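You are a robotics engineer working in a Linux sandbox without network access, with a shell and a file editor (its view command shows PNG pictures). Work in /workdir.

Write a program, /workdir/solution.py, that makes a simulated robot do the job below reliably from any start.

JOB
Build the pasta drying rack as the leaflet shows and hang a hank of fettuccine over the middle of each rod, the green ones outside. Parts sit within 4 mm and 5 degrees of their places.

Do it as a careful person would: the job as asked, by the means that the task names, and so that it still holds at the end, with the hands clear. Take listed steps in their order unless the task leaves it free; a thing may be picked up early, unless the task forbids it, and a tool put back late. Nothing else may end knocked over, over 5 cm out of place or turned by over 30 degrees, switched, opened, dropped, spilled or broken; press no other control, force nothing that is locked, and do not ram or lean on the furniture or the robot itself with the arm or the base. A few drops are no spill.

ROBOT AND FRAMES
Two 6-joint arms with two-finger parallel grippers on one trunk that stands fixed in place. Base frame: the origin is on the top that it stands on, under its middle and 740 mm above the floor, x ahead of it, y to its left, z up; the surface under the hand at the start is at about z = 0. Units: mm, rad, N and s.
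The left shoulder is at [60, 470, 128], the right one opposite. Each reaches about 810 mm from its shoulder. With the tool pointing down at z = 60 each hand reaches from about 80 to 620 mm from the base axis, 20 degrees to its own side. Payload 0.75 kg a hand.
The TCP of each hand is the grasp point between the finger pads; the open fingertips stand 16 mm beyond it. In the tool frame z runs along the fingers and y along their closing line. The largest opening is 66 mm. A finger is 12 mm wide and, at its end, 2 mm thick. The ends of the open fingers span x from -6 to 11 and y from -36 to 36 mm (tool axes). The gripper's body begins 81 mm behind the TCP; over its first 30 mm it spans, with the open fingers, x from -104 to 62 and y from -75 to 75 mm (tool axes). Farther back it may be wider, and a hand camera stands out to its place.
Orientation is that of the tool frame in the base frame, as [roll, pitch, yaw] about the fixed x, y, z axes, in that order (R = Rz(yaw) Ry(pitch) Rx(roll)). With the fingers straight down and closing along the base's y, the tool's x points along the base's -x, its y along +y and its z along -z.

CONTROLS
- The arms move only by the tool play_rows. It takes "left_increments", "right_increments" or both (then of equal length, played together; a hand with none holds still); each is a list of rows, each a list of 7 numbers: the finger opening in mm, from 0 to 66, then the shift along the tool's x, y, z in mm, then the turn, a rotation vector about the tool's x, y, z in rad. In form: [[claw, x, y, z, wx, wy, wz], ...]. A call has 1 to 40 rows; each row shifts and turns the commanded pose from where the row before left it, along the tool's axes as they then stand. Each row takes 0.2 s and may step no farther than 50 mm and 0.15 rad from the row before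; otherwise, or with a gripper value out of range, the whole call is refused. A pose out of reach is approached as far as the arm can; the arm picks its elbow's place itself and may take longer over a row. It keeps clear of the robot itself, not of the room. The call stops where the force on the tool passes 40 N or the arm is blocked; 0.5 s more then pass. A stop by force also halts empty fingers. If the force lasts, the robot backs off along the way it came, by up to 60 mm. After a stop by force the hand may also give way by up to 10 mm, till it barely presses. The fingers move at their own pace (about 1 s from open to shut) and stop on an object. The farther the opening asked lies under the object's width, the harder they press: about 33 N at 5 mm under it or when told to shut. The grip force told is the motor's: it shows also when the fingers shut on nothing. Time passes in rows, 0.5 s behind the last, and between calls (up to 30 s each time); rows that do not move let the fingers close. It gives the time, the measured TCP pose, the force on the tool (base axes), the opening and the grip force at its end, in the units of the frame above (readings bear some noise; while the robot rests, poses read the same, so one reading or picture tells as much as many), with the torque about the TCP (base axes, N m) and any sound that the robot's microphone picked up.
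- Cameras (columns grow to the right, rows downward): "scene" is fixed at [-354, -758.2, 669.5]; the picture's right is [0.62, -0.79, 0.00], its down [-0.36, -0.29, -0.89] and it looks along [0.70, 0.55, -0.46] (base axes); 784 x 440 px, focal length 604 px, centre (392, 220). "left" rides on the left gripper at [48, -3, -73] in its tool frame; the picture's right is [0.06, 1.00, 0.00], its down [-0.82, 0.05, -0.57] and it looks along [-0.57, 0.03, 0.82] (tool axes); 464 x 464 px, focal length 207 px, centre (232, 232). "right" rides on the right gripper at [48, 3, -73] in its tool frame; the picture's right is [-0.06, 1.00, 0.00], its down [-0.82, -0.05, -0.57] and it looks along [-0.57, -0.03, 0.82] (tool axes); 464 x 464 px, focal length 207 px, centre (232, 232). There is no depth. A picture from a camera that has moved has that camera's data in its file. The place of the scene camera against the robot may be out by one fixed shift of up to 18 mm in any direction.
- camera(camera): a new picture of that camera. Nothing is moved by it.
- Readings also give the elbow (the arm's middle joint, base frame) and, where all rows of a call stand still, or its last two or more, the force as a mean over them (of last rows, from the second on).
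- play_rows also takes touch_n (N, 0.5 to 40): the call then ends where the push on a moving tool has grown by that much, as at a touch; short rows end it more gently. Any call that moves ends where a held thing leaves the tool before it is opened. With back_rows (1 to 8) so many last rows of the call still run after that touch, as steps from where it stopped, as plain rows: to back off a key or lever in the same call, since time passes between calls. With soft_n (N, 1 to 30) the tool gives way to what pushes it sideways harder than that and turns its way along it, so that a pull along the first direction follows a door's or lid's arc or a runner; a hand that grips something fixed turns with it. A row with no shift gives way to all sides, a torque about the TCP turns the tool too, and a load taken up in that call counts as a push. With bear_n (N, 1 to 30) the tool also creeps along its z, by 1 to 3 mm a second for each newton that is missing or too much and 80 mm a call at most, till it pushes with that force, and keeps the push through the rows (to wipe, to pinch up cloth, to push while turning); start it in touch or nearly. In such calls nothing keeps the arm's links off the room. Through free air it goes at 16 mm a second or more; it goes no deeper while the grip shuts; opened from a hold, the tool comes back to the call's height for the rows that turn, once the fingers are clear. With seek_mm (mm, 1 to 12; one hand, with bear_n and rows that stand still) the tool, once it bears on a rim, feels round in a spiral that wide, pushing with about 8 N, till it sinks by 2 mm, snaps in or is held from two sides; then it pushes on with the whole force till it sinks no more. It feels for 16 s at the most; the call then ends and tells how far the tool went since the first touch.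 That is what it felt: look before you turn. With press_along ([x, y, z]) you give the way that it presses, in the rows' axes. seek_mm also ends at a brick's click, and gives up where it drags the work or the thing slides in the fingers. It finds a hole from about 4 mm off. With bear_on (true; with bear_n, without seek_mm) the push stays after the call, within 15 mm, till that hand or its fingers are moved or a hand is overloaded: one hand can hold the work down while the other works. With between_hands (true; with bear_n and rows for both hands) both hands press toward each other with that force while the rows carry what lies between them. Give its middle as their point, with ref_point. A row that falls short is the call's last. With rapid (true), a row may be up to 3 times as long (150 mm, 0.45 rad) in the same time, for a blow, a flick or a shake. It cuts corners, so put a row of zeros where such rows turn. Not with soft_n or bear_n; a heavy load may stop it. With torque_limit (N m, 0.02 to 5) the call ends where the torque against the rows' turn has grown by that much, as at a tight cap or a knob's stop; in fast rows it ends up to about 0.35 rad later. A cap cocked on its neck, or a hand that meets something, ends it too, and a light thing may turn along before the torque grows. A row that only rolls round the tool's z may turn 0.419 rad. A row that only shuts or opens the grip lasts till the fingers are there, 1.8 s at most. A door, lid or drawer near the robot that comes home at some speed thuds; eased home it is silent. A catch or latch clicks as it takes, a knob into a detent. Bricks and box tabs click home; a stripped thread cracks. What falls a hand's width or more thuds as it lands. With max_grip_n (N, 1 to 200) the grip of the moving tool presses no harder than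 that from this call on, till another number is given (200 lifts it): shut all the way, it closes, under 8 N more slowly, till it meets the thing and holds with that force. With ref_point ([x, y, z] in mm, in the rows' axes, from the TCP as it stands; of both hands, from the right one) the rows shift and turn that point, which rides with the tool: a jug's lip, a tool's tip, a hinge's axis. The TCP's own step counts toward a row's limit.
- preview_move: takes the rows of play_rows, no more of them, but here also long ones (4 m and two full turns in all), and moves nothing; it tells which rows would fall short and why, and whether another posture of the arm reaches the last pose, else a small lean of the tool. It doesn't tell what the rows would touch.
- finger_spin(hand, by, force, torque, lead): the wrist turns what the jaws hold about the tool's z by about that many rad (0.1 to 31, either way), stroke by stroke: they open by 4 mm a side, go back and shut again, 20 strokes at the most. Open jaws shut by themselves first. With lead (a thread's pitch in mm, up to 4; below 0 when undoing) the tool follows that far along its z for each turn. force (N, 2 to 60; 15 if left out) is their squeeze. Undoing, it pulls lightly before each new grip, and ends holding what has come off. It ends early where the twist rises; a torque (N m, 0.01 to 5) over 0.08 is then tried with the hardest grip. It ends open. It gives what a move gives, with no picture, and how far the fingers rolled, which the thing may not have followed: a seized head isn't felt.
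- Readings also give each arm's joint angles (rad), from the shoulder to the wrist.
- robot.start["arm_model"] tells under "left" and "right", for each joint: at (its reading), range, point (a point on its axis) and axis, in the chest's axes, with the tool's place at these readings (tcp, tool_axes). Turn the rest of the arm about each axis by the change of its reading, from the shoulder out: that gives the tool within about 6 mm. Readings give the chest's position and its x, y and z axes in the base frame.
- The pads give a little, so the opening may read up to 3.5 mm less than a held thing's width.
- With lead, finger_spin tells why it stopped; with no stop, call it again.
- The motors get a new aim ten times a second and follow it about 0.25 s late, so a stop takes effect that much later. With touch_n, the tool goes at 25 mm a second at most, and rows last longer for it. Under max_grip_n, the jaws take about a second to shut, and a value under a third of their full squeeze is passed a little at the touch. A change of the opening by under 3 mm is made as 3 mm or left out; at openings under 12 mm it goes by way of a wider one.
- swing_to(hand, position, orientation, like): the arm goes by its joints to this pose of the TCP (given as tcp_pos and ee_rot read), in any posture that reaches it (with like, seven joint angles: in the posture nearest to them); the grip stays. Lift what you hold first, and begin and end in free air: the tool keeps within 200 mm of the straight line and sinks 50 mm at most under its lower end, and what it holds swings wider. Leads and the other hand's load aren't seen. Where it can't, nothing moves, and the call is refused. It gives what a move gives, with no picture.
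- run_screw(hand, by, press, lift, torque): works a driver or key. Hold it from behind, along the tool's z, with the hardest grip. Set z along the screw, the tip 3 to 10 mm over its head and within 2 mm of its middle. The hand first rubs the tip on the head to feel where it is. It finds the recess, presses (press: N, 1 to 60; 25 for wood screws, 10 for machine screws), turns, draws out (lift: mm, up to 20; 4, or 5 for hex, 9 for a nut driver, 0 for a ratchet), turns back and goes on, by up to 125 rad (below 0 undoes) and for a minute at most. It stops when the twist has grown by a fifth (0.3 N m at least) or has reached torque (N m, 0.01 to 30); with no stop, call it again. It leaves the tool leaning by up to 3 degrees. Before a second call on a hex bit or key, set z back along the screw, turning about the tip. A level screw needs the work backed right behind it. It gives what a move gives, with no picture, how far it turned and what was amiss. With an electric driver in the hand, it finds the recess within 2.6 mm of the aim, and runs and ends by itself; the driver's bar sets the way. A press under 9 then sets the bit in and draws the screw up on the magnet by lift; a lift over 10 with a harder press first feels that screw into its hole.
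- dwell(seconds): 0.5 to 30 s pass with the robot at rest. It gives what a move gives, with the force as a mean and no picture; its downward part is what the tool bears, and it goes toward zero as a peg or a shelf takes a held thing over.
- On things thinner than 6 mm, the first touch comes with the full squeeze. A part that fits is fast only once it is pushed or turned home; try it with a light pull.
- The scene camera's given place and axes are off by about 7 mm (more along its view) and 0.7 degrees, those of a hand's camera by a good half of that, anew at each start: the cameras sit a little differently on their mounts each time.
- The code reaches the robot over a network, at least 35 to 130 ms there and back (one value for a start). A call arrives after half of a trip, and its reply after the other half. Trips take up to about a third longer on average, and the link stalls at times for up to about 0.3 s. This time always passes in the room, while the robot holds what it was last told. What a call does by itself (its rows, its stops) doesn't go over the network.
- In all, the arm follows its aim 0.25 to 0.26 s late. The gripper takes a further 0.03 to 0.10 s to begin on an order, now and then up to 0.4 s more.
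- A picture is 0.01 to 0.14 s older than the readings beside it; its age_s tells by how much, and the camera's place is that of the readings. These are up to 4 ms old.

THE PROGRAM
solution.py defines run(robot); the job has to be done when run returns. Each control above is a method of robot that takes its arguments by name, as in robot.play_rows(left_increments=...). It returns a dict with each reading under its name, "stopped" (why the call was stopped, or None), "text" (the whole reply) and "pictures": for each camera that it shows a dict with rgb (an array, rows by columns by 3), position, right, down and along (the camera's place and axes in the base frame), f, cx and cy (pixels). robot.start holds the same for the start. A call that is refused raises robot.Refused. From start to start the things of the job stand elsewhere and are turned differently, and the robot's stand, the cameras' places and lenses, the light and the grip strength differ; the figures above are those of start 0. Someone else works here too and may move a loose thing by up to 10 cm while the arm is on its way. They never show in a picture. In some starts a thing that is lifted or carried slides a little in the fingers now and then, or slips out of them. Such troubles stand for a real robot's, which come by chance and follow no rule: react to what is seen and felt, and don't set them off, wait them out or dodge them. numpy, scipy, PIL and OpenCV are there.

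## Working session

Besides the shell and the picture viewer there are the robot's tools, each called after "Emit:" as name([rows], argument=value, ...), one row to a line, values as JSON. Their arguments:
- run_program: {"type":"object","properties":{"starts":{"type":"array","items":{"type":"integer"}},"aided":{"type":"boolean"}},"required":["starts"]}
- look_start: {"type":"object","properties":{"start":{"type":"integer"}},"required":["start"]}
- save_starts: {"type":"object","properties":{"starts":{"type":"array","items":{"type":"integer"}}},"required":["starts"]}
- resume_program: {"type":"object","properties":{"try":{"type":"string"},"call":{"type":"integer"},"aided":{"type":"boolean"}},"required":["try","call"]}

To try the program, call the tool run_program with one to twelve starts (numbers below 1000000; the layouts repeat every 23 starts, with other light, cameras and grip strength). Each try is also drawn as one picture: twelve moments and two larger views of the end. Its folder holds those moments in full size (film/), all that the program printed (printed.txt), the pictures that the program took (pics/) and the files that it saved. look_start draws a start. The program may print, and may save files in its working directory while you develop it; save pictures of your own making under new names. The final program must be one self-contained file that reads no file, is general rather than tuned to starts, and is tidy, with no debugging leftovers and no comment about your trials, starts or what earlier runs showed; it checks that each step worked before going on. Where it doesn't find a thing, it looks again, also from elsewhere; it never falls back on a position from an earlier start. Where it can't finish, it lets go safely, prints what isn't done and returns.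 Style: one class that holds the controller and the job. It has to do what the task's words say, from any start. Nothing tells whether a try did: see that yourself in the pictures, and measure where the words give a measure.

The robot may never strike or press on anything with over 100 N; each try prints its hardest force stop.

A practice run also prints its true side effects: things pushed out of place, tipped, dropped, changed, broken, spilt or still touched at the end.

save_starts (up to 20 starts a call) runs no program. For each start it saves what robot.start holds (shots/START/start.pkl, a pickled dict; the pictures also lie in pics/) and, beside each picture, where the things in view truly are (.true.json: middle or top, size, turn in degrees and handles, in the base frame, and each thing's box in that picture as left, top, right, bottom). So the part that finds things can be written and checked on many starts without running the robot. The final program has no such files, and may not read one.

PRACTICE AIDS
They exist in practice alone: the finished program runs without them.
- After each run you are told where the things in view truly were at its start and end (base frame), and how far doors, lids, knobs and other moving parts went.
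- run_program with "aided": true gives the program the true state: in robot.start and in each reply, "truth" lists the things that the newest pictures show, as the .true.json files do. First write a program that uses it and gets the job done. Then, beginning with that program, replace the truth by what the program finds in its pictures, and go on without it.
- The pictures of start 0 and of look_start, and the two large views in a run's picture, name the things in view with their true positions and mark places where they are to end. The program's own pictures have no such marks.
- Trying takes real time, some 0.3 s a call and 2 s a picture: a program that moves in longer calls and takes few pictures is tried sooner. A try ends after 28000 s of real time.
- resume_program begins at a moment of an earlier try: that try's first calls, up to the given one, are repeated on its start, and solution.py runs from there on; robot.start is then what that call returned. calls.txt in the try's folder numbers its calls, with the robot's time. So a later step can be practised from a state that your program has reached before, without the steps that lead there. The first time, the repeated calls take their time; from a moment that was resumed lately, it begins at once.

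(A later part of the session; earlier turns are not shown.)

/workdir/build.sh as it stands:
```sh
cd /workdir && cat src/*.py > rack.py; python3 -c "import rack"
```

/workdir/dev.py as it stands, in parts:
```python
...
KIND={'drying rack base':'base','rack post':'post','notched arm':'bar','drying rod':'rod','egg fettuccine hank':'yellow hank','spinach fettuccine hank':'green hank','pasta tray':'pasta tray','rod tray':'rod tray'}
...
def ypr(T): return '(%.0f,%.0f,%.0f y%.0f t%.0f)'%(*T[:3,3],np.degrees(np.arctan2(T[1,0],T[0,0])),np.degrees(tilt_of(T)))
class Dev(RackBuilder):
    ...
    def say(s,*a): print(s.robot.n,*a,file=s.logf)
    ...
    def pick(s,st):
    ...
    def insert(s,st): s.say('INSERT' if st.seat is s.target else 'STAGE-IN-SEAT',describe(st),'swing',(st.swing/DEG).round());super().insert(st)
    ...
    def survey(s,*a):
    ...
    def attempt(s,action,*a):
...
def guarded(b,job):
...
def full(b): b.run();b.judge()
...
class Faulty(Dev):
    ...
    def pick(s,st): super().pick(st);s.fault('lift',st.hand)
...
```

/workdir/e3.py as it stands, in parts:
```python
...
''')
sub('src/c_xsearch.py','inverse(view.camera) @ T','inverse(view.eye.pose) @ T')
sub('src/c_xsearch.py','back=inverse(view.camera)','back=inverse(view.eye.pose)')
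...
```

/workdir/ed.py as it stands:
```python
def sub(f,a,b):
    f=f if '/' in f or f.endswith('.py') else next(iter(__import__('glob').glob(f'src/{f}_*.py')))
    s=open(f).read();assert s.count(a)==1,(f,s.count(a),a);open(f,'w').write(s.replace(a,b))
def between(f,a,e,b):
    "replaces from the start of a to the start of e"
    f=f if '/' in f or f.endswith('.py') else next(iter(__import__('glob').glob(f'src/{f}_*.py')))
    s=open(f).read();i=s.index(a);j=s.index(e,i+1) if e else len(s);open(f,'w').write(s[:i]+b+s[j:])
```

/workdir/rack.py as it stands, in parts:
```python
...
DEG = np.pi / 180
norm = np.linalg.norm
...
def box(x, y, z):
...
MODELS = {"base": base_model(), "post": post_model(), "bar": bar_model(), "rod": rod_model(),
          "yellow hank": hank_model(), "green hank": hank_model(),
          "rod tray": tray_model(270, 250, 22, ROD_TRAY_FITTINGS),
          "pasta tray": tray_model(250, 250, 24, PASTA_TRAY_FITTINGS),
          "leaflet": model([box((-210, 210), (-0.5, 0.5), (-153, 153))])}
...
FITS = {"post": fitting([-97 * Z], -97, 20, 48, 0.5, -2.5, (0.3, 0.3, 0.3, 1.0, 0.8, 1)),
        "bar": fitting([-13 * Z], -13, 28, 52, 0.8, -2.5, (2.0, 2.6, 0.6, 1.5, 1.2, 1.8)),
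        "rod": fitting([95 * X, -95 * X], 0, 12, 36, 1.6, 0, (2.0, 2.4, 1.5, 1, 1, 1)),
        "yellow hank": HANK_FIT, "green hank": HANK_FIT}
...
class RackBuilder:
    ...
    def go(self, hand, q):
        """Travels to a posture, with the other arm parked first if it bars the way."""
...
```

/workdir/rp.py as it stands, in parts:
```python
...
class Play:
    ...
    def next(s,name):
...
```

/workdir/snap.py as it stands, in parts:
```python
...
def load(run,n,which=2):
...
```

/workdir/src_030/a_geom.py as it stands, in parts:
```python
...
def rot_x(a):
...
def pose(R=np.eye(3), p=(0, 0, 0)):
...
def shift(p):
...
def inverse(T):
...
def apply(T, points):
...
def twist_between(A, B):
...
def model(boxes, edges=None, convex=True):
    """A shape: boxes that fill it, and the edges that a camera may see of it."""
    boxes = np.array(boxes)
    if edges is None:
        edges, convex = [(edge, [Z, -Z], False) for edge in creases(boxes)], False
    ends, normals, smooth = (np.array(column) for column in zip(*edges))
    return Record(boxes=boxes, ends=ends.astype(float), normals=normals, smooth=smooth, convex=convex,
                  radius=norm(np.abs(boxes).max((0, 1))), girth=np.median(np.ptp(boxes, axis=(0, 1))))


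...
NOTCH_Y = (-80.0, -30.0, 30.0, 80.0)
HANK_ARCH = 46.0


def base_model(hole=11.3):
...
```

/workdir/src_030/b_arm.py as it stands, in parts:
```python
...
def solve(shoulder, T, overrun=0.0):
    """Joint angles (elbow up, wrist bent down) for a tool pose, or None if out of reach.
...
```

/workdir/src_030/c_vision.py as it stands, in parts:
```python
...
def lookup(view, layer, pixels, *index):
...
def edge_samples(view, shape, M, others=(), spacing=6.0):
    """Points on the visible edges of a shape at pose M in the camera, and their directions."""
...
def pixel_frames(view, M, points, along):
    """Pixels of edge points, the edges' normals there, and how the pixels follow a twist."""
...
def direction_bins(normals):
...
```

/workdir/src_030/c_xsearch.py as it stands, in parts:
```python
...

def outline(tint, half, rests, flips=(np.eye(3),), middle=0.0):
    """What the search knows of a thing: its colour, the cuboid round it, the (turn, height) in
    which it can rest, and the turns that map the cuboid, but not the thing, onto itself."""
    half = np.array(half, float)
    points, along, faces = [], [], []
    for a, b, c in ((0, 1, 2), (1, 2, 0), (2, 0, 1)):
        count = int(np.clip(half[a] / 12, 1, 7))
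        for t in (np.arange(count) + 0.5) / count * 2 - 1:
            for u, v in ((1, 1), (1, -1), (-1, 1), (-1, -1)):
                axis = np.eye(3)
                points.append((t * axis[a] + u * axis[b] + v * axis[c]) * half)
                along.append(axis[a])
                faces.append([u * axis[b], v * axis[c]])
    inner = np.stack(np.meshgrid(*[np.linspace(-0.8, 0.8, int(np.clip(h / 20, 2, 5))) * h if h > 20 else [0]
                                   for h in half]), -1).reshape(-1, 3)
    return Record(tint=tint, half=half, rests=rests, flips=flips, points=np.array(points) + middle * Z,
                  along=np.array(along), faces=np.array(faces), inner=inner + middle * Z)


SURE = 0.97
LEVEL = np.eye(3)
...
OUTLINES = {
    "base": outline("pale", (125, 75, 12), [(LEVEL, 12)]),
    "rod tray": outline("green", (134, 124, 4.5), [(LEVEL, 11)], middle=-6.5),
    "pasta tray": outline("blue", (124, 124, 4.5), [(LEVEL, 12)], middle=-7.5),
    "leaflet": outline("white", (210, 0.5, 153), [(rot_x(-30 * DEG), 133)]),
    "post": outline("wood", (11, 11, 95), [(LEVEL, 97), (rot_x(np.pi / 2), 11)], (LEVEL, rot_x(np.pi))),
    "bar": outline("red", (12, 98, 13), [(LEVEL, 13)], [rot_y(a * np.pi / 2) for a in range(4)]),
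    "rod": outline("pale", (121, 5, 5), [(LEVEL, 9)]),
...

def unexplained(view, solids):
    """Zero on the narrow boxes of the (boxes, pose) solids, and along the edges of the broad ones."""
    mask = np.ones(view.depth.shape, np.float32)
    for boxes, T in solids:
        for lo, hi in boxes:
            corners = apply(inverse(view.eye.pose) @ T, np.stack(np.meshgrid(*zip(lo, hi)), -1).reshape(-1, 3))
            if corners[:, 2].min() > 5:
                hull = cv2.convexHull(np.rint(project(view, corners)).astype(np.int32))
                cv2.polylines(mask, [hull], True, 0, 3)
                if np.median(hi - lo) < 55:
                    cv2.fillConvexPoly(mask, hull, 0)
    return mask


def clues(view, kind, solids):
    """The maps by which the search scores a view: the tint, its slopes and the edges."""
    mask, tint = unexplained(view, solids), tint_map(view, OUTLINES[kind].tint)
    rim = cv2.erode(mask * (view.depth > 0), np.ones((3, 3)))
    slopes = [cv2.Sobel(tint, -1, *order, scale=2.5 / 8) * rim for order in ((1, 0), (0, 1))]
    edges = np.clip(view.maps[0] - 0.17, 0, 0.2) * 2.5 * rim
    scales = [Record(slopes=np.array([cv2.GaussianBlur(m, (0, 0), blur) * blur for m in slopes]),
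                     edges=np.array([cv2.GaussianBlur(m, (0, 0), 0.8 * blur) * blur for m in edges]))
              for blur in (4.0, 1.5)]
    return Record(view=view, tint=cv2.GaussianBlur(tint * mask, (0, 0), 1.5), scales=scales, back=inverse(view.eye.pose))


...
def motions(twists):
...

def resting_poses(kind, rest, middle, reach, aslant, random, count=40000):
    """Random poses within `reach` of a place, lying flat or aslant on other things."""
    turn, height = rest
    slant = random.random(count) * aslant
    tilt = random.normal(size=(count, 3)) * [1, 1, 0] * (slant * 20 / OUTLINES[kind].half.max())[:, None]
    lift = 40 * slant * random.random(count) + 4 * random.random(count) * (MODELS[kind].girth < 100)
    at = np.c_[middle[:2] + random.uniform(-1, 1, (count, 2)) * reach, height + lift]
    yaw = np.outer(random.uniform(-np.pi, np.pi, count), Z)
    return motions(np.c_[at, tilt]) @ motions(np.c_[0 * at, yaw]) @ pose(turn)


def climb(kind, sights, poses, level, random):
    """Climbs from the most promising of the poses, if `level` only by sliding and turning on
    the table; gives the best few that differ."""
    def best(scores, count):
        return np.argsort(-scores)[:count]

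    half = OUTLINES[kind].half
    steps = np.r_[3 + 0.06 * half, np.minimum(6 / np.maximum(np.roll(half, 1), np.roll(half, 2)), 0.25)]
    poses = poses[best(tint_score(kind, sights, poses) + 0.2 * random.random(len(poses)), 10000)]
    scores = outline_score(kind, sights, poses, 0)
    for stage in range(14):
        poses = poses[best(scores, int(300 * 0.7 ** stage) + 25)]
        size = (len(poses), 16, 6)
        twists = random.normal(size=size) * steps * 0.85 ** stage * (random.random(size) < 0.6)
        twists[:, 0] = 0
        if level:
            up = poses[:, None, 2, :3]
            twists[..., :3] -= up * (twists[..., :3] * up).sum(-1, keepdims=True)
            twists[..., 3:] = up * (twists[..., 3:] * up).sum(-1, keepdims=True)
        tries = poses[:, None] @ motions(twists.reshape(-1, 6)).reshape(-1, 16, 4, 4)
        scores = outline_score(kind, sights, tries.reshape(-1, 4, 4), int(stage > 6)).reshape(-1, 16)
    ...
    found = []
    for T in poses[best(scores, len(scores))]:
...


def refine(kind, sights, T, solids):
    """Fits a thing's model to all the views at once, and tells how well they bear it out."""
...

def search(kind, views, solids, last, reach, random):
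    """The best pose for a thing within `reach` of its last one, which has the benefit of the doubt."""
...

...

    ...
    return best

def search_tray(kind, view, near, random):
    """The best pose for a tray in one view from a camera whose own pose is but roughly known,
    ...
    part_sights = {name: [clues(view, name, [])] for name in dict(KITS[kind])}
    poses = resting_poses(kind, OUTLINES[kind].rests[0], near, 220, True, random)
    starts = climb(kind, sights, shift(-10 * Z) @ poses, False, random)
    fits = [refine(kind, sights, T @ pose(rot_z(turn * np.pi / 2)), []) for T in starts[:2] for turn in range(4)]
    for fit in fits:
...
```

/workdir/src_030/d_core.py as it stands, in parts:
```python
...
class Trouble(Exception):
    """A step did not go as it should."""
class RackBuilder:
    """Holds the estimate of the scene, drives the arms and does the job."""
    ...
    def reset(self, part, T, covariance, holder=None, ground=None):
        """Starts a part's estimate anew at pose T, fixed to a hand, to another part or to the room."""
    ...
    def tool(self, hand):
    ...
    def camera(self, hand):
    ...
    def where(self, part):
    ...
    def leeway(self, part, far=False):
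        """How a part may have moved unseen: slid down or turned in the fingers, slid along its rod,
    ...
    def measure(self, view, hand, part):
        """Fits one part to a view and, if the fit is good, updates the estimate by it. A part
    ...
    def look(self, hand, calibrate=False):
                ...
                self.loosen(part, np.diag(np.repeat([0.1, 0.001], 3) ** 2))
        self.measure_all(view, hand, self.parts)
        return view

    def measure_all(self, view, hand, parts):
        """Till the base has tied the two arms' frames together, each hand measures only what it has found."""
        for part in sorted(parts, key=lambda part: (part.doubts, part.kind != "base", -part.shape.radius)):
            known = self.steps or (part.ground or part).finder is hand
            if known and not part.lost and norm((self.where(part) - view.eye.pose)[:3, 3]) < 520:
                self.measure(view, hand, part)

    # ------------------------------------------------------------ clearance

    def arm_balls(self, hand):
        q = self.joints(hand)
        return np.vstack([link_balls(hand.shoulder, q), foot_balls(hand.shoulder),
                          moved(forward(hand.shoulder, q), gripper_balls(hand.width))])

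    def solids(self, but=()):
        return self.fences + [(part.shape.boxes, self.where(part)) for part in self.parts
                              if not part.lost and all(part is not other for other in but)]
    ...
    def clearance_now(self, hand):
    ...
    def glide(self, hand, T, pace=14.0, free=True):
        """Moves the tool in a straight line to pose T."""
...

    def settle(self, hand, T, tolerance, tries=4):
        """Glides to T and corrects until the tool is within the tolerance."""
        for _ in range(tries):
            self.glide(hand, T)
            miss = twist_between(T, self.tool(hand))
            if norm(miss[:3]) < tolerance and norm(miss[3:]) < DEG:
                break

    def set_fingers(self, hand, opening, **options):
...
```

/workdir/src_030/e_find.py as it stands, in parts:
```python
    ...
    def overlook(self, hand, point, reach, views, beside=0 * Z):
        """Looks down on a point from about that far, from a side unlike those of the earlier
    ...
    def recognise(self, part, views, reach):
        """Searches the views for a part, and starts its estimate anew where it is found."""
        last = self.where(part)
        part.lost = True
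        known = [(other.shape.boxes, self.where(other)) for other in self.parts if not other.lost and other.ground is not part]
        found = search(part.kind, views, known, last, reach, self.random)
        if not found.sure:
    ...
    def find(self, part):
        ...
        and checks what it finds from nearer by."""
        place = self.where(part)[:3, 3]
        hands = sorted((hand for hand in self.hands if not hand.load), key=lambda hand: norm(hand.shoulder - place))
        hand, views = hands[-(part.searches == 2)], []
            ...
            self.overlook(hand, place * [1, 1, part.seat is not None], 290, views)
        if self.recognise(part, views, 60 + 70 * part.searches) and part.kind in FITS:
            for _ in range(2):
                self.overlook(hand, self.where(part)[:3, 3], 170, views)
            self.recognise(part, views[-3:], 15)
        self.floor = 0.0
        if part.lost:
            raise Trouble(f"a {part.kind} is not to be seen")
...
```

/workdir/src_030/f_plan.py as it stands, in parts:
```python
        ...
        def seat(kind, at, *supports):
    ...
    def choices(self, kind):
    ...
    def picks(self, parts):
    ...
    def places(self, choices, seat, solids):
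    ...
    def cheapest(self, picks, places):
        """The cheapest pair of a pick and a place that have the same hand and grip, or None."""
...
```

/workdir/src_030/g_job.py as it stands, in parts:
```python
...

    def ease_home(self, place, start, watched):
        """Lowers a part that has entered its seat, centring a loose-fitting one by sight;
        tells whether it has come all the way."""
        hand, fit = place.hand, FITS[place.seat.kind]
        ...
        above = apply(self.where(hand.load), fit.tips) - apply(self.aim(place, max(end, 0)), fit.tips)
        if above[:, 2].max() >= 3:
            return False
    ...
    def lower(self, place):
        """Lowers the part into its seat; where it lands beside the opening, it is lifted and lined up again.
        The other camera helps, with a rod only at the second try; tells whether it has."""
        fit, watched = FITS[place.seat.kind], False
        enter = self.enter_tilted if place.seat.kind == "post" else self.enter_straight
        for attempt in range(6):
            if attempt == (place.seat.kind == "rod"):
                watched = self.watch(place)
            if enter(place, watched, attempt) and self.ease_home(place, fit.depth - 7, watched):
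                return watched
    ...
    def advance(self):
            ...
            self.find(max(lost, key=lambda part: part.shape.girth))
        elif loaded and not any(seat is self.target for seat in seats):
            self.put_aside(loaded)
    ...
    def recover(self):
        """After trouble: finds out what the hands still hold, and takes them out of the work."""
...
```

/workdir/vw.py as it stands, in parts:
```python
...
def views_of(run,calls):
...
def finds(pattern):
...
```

View /workdir/v/a.jpg

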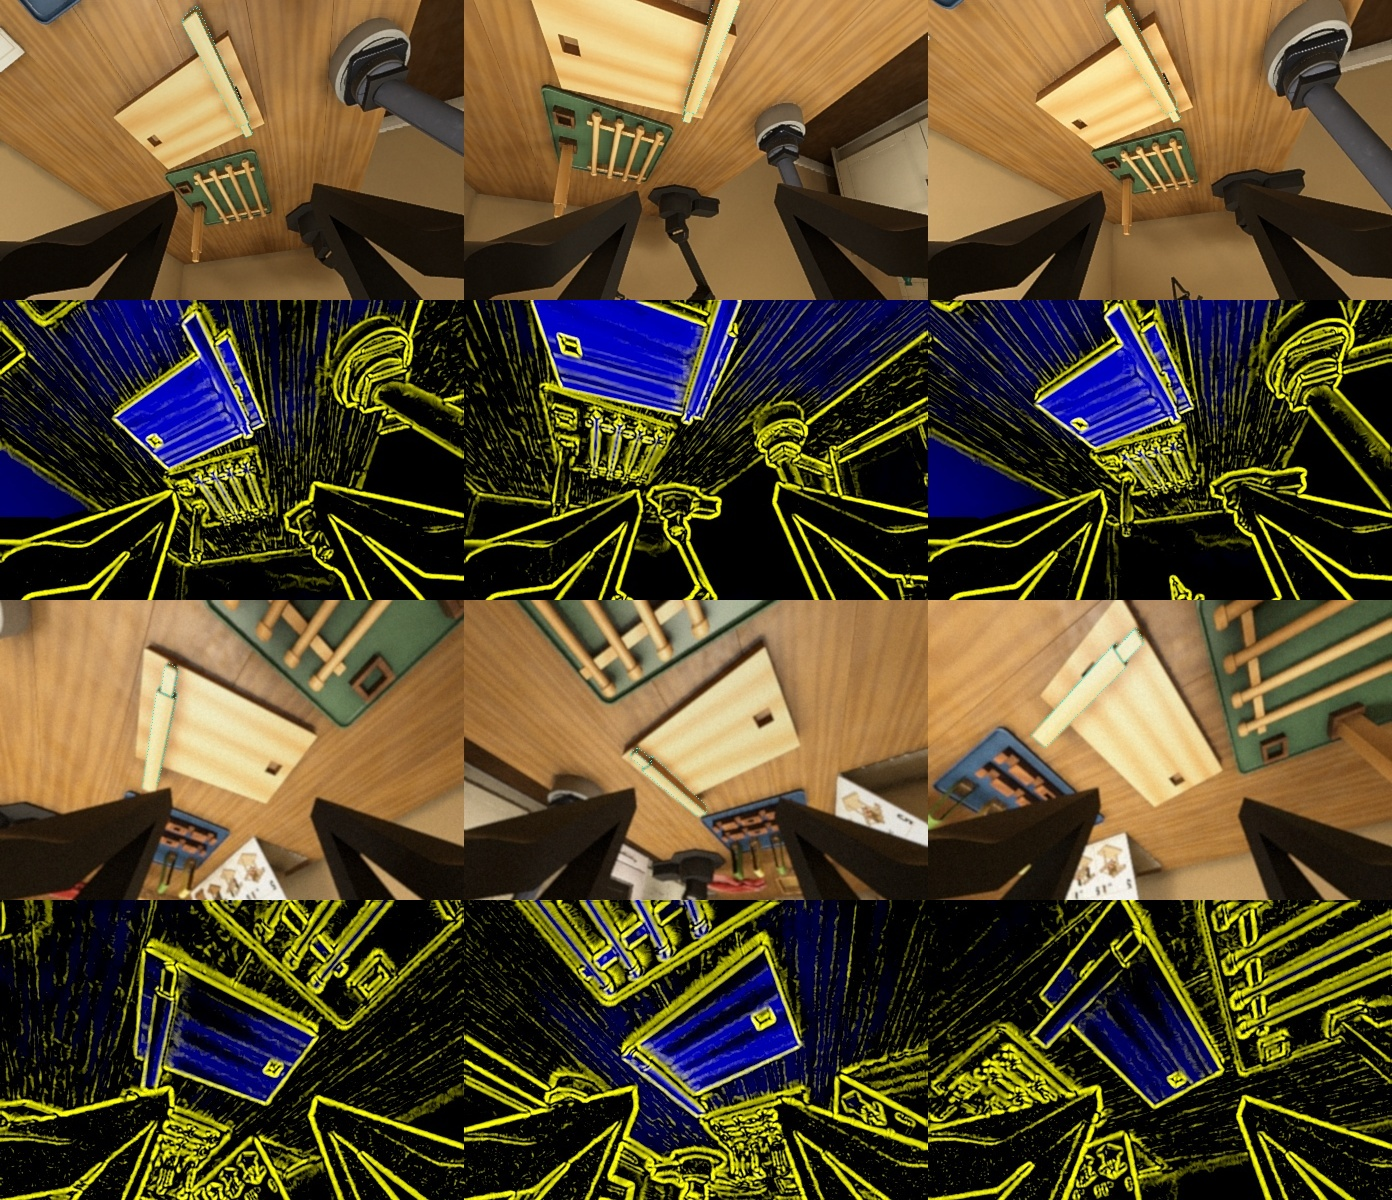

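```bash
cd /workdir && python3 - <<'E'
from ed import *
S='src/c_xsearch.py'
sub(S,'''def outline(tint, half, rests, flips=(np.eye(3),), middle=0.0):
    """What the search knows of a thing: its colour, the cuboid round it, the (turn, height) in
    which it can rest, and the turns that map the cuboid, but not the thing, onto itself."""''',
'''def outline(tint, half, rests, flips=(np.eye(3),), middle=0.0, faint=0.17):
    """What the search knows of a thing: its colour, the cuboid round it, the (turn, height) in which it can
    rest, the turns that map the cuboid, but not the thing, onto itself, and which edges are too faint to count."""''')
sub(S,'''    return Record(tint=tint, half=half, rests=rests, flips=flips, points=np.array(points) + middle * Z,
                  along''','''    return Record(tint=tint, half=half, rests=rests, flips=flips, faint=faint, points=np.array(points) + middle * Z,
                  along''')
sub(S,'''(LEVEL, rot_x(np.pi))),
    "bar"''','''(LEVEL, rot_x(np.pi)), faint=0.3),
    "bar"''')
sub(S,'np.clip(view.maps[0] - 0.17, 0, 0.2)','np.clip(view.maps[0] - OUTLINES[kind].faint, 0, 0.2)')
sub(S,'''def unexplained(view, solids):
    """Zero on the narrow boxes of the (boxes, pose) solids, and along the edges of the broad ones."""
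    mask = np.ones(view.depth.shape, np.float32)
    for boxes, T in solids:
        for lo, hi in boxes:
            corners = apply(inverse(view.eye.pose) @ T, np.stack(np.meshgrid(*zip(lo, hi)), -1).reshape(-1, 3))
''','''def corners_of(lo, hi):
    return np.stack(np.meshgrid(*zip(lo, hi)), -1).reshape(-1, 3)


def unexplained(view, solids):
    """Zero on the narrow boxes of the (boxes, pose) solids, and along the edges of the broad ones."""
    mask = np.ones(view.depth.shape, np.float32)
    for boxes, T in solids:
        for lo, hi in boxes:
            corners = apply(inverse(view.eye.pose) @ T, corners_of(lo, hi))
''')
between(S,'def resting_poses(','def climb(','''def heights_under(points, solids, ceiling, margin):
    """The height, at each point of the table, of the solids within the margin that stay under the ceiling."""
    tops = [apply(T, corners_of(lo - margin * (1 - abs(T[2, :3])), hi + margin * (1 - abs(T[2, :3]))))
            for boxes, T in solids for lo, hi in boxes]
    relief = np.zeros((1000, 1000), np.float32)
    for corners in sorted(tops, key=lambda corners: corners[:, 2].max()):
        if corners[:, 2].max() < ceiling:
            cv2.fillConvexPoly(relief, cv2.convexHull((corners[:, :2] / 2 + 500).astype(np.int32)), corners[:, 2].max())
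    cells = np.clip(points[..., :2] / 2 + 500, 0, 999).astype(int)
    return relief[cells[..., 1], cells[..., 0]]


def resting_poses(kind, rest, middle, reach, solids, random, count=60000):
    """Random poses within `reach` of a place, in which a thing's long axis rests on the table and the solids."""
    turn, height = rest
    half = OUTLINES[kind].half
    at = np.c_[middle[:2] + random.uniform(-1, 1, (count, 2)) * reach, np.full(count, height)]
    poses = motions(np.c_[at, np.outer(random.uniform(-np.pi, np.pi, count), Z)]) @ pose(turn)
    axis, stations = poses[:, :3, half.argmax()], np.linspace(-1, 1, 12) * half.max()
    ceilings = 10, 45, 250
    under = np.vstack([heights_under(points, solids, ceiling, half.min() / 2) for ceiling, points
                       in zip(ceilings, np.split(at[:, None] + axis[:, None] * stations[:, None], len(ceilings)))])
    slopes = (under[:, None, 6:] - under[:, :6, None]) / (stations[6:] - stations[:6, None])
    lifts = (under[:, :6, None] - slopes * stations[:6, None]).reshape(count, -1)
    pitch = np.arctan(slopes.reshape(count, -1)[np.arange(count), lifts.argmax(1)])
    poses[:, :3, :3] = Rotation.from_rotvec(np.cross(axis, Z) * pitch[:, None]).as_matrix() @ poses[:, :3, :3]
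    poses[:, 2, 3] += lifts.max(1)
    return poses


def aslant(kind, poses, random):
    """The poses tilted and raised at random, as if the thing lay on something unknown."""
    slant = random.random((len(poses), 1))
    tilt = random.normal(size=(len(poses), 3)) * [1, 1, 0] * slant * 20 / OUTLINES[kind].half.max()
    poses = poses.copy()
    poses[:, :3, :3] = Rotation.from_rotvec(tilt).as_matrix() @ poses[:, :3, :3]
    poses[:, 2, 3] += 40 * slant[:, 0] * random.random(len(poses))
    return poses


''')
sub(S,'''def climb(kind, sights, poses, level, random):
    """Climbs from the most promising of the poses, if `level` only by sliding and turning on
    the table; gives the best few that differ."""''','''def climb(kind, sights, poses, normal, random):
    """Climbs from the most promising of the poses, if a plane's normal is given only by sliding and
    turning in that plane; gives the best few that differ."""''')
sub(S,'''        if level:
            up = poses[:, None, 2, :3]
''','''        if normal is not None:
            up = (normal @ poses[:, :3, :3])[:, None]
''')
between(S,'def search(kind','def search_tray(','''def slide_along(kind, sights, T):
    """The two places along its long axis at which a thing's cross edges lie best on edges."""
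    axis, slides = np.eye(3)[OUTLINES[kind].half.argmax()], np.arange(-90, 91, 1.5)
    total, count = np.zeros(len(slides)), 5
    for sight, (i, slide) in product(sights, enumerate(slides)):
        M = sight.back @ T @ shift(slide * axis)
        points, along, _ = edge_samples(sight.view, MODELS[kind], M, spacing=3.0)
        pixels, normals, _ = pixel_frames(sight.view, M, points, along)
        total[i] += (lookup(sight.view, sight.view.maps[0], pixels, direction_bins(normals)) - 0.2).sum()
    return [T @ shift(slides[i] * axis) for i in np.argsort(-total)[:1]]


def search(kind, views, solids, last, reach, random):
    """The best pose for a thing within `reach` of its last one, which has the benefit of the doubt."""
    form, sights = OUTLINES[kind], [clues(view, kind, solids) for view in views]

    def verify(T):
        return max((refine(kind, sights, T @ pose(R), solids) for R in form.flips),
                   key=lambda fit: fit.support * (1 + 0.2 * fit.pose[2, 2]))

    stay, starts = verify(last), []
    for rest in form.rests if reach else ():
        poses = resting_poses(kind, rest, last[:3, 3], reach, solids if kind in FITS else [], random)
        starts += climb(kind, sights, poses, Z, random)
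        if kind in FITS and rest[1] < 30:
            starts += climb(kind, sights, aslant(kind, poses, random), None, random)
    best = max([stay, *map(verify, starts)], key=lambda fit: fit.merit + 0.1 * (fit is stay))
    best = max(best, *map(verify, slide_along(kind, sights, best.pose)), key=lambda fit: fit.merit + 0.02 * (fit is best))
    best.sure = best.merit + 0.1 * (best is stay) > SURE
    return best


''')
sub(S,'''    poses = resting_poses(kind, OUTLINES[kind].rests[0], near, 220, True, random)
    starts = climb(kind, sights, shift(-10 * Z) @ poses, False, random)
''','''    poses = aslant(kind, resting_poses(kind, OUTLINES[kind].rests[0], near, 220, [], random), random)
    starts = climb(kind, sights, shift(-10 * Z) @ poses, None, random)
''')
sub('a','''    return Record(boxes=boxes, ends=ends.astype(float), normals=normals, smooth=smooth, convex=convex,''','''    return Record(boxes=boxes, ends=ends.astype(float), normals=normals, smooth=smooth, convex=convex,''')
sub('e','''        known = [(other.shape.boxes, self.where(other)) for other in self.parts if not other.lost and other.ground is not part]
''','''        known = [(BOARD if other is self.base else other.shape.boxes, self.where(other))
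                 for other in self.parts if not other.lost and other.ground is not part]
''')
sub('a','''HANK_ARCH = 46.0
''','''HANK_ARCH = 46.0
BOARD = np.array([box((-125, 125), (-75, 75), (-12, 12))])
''')
E
sh build.sh && cat > bench.py <<'E'
"replays the logged searches; prints the old and the new verdicts"
from vw import *
import re
for run,kind,calls,reach,verdict,rest in finds(sys.argv[1]):
    if len(sys.argv)>2 and not re.search(sys.argv[2],f'{kind} {calls[0]} {reach}'): continue
    b,V=views_of(run,calls)
    lost=[p for p in b.parts if p.kind==kind and p.lost] or sorted([p for p in b.parts if p.kind==kind],key=lambda p:norm(b.where(p)[:3,3]-np.array(re.findall(r'\((-?\d+),(-?\d+),(-?\d+)',rest)[0],float)))
    t=time.time();r=RackBuilder.recognise(b,lost[0],V,reach);f=LAST[0]
    print(run,kind,calls[0],reach,verdict,rest,'->',r,'%.2f/%.2f'%(f.merit,f.quality),ypr(f.pose),'%.1fs'%(time.time()-t),flush=True)
E
python3 bench.py '030*' 'rod|post (74|87|96|105) '
```

```text
030_start116 rod 37 130 True 1.12/0.83 (213,245,19 y79 t7) -> False 0.59/0.47 (223,242,18 y-94 t2) 2.7s
030_start116 rod 41 15 True 1.16/0.88 (212,245,21 y-101 t2) -> True 1.16/0.88 (212,245,21 y-101 t2) 2.3s
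030_start117 rod 184 130 True 1.31/0.91 (322,243,22 y90 t26) -> True 1.31/0.91 (322,243,22 y-90 t24) 2.6s
030_start117 rod 188 15 True 1.31/0.91 (321,243,21 y-90 t1) -> True 1.31/0.91 (321,243,21 y-90 t1) 2.6s
030_start118 rod 169 130 False 0.95/0.55 (361,216,18 y91 t8) -> True 0.97/0.57 (361,216,18 y91 t8) 2.4s
030_start118 rod 178 200 True 1.02/0.62 (361,239,18 y91 t4) -> True 1.21/0.81 (361,191,20 y90 t4) 2.5s
030_start118 rod 182 15 True 1.22/0.82 (360,193,21 y-90 t1) -> True 1.18/0.78 (316,191,18 y-91 t3) 2.4s
030_start119 rod 176 130 True 1.06/0.66 (358,288,19 y-90 t17) -> True 1.29/0.89 (357,246,22 y90 t1) 2.6s
030_start119 rod 180 15 True 0.98/0.58 (356,282,19 y-92 t5) -> True 1.18/0.79 (355,245,17 y-91 t4) 2.4s
030_start120 post 74 130 True 1.04/0.70 (312,31,21 y-86 t101) -> True 1.21/0.89 (219,-44,34 y10 t90) 3.9s
030_start120 post 87 200 False 0.68/0.46 (153,-18,13 y-179 t89) -> False 0.70/0.48 (247,-80,41 y-170 t89) 4.3s
030_start120 post 96 270 False 0.84/0.54 (313,30,22 y-85 t99) -> True 1.22/0.91 (219,-45,35 y9 t90) 3.7s
030_start120 post 105 340 False 0.85/0.45 (-31,-270,31 y-23 t99) -> False 0.97/0.62 (-10,-207,45 y-7 t93) 3.4s
```

```bash
cd /workdir && python3 - <<'E'
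from ed import *
sub('d','''        self.measure_all(view, hand, self.parts)
        return view
''','''        self.measure_all(view, hand, self.parts)
        if hand.load and (hand.load.quality or 1) < 0.58 and hand.load.doubts < 5:
            self.search_in_hand(view, hand)
        return view

    def search_in_hand(self, view, hand):
        """Looks for a held part that has slid or turned far between the fingers; the step must then be planned anew."""
        part, pads = hand.load, self.tool(hand) @ shift(8 * Z)
        last, sights = self.where(part), [clues(view, part.kind, [])]
        slides = motions(self.random.normal(size=(10000, 6)) * [20, 0, 20, 0, 0.45, 0])
        starts = climb(part.kind, sights, pads @ slides @ inverse(pads) @ last, pads[:3, 1], self.random)
        found = max((refine(part.kind, sights, T, []) for T in starts), key=lambda fit: fit.quality)
        if found.quality > 0.7:
            self.reset(part, found.pose, self.leeway(part), hand)
            self.measure(view, hand, part)
        else:
            part.doubts += 1
        raise Trouble(f"the {part.kind} has shifted in the fingers")
''')
sub('d','''        """Glides to T and corrects until the tool is within the tolerance."""
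        for _ in range(tries):
            self.glide(hand, T)
            miss = twist_between(T, self.tool(hand))
            if norm(miss[:3]) < tolerance and norm(miss[3:]) < DEG:
                break
''','''        """Glides to T and corrects until the tool is within the tolerance. If it stays short
        of T, the fingertips have met something, and it eases off."""
        rest = hand.rest
        for _ in range(tries):
            self.glide(hand, T)
            miss = twist_between(T, self.tool(hand))
            if norm(miss[:3]) < tolerance and norm(miss[3:]) < DEG:
                return
        if miss[2] < -tolerance:
            hand.rest = rest
            self.glide(hand, T @ shift((miss[2] - 1.5) * Z), free=False)
''')
sub('d','def settle(self, hand, T, tolerance, tries=4)','def settle(self, hand, T, tolerance, tries=3)')
sub('g','''        elif loaded and not any(seat is self.target for seat in seats):''','''        elif loaded and (loaded.load.doubts >= 5 or not any(seat is self.target for seat in seats)):''')
sub('g','''    def ease_home(self, place, start, watched):
        """Lowers a part that has entered its seat, centring a loose-fitting one by sight;
        tells whether it has come all the way."""''','''    def ease_home(self, place, start, watched, short=3.0):
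        """Lowers a part that has entered its seat, centring a loose-fitting one by sight;
        tells whether it has come within `short` of its end."""''')
sub('g','if above[:, 2].max() >= 3:','if above[:, 2].max() >= short:')
sub('g','''        The other camera helps, with a rod only at the second try; tells whether it has."""
        fit, watched = FITS[place.seat.kind], False''','''        The other camera helps, with a rod only at the second try; tells whether it has.
        A rod that sticks in its notches a second time is left to sink by itself."""
        fit, watched, rod = FITS[place.seat.kind], False, place.seat.kind == "rod"''')
sub('g','''            if attempt == (place.seat.kind == "rod"):''','''            if attempt == rod:''')
sub('g','''self.ease_home(place, fit.depth - 7, watched):''','''self.ease_home(place, fit.depth - 7, watched, 7 if rod and attempt else 3):''')
sub('e','''        if self.recognise(part, views, 60 + 70 * part.searches) and part.kind in FITS:
            for _ in range(2):
                self.overlook(hand, self.where(part)[:3, 3], 170, views)
            self.recognise(part, views[-3:], 15)
''','''        if self.recognise(part, views, 60 + 70 * part.searches) and part.kind in FITS:
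            for _ in range(2):
                self.overlook(hand, self.where(part)[:3, 3], 170, views)
            if not self.recognise(part, views[-3:], 15):
                self.reset(part, last, self.leeway(part))
''')
sub('e','''        place = self.where(part)[:3, 3]
        hands''','''        last = self.where(part)
        place = last[:3, 3]
        hands''')
E
sh build.sh; cat >> dev.py <<'E'
class Dropper(Dev):
    "lets parts fall here and there, and saves views with the truth"
    def truth_of(s,part):
        T=[np.array(t['centre'],float) for c in('scene',) for t in s.robot.camera(camera=c).get('truth',[]) if KIND.get(t['name'])==part.kind]+s.seen_truth(part)
        others=[s.where(p)[:3,3] for p in s.parts if p.kind==part.kind and p is not part]
        return max(T,key=lambda c:min(norm(c-o) for o in others),default=None)
    def seen_truth(s,part): return [np.array(t['centre'],float) for n,name,k,r in s.robot.log[-8:] for t in r.get('truth',[]) if KIND.get(t['name'])==part.kind]
    def drop(s,kind,rng):
        s.target=seat=next(t for step in s.steps for t in step if t.kind==kind)
        parts=[p for p in s.parts if p.kind==kind and not p.lost and not hasattr(p,'fell')]
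        plan=s.cheapest(s.picks(parts),s.places(s.choices(kind),seat,s.solids(but=parts)))
        if not plan: return
        s.pick(plan.pick);hand=plan.pick.hand;part=hand.load;part.fell=True
        if rng.random()<.6:
            gap=s.clearance_now(hand)
            for _ in range(30):
                d=(s.base.pose[:3,3]-s.where(part)[:3,3])*[1,1,0]*rng.uniform(.1,1.1)+np.r_[rng.normal(size=2)*30,rng.uniform(0,60)]
                q=solve(hand.shoulder,shift(d)@s.tool(hand))
                if q is not None and gap(q)>15: s.go(hand,q);break
        s.say('DROP',kind,ypr(s.where(part)));s.set_fingers(hand,hand.grip.opening);s.recover();s.robot.dwell(seconds=1.)
        for _ in range(2):
            if part.lost: s.attempt(s.find,part)
            c=s.truth_of(part);s.say('TRUTH',kind,c);ok=c is not None and not part.lost and norm(s.where(part)[:3,3]-c)<25
            print(s.robot.n,kind,'OK' if ok else 'MISS',ypr(s.where(part)),c)
        if not ok and c is not None: s.reset(part,shift(c),np.eye(6));part.searches=0;s.attempt(s.find,part)
    def run(s):
        rng=np.random.default_rng()
        s.survey(2)
        for kind in rng.permutation(['post','post','rod','rod','bar','yellow hank','green hank']):
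            if s.attempt(s.drop,str(kind),rng) is None:
                s.attempt(s.recover)
                for h in s.hands:
                    if h.load: s.attempt(s.put_aside,h)
E
cat > solution.py <<'E'
import sys;sys.path.insert(0,'/workdir')
from dev import *
def run(robot): guarded(Dropper(robot),lambda b:b.run())
E
python3 -c "import solution"
```

```text
(no output)
```

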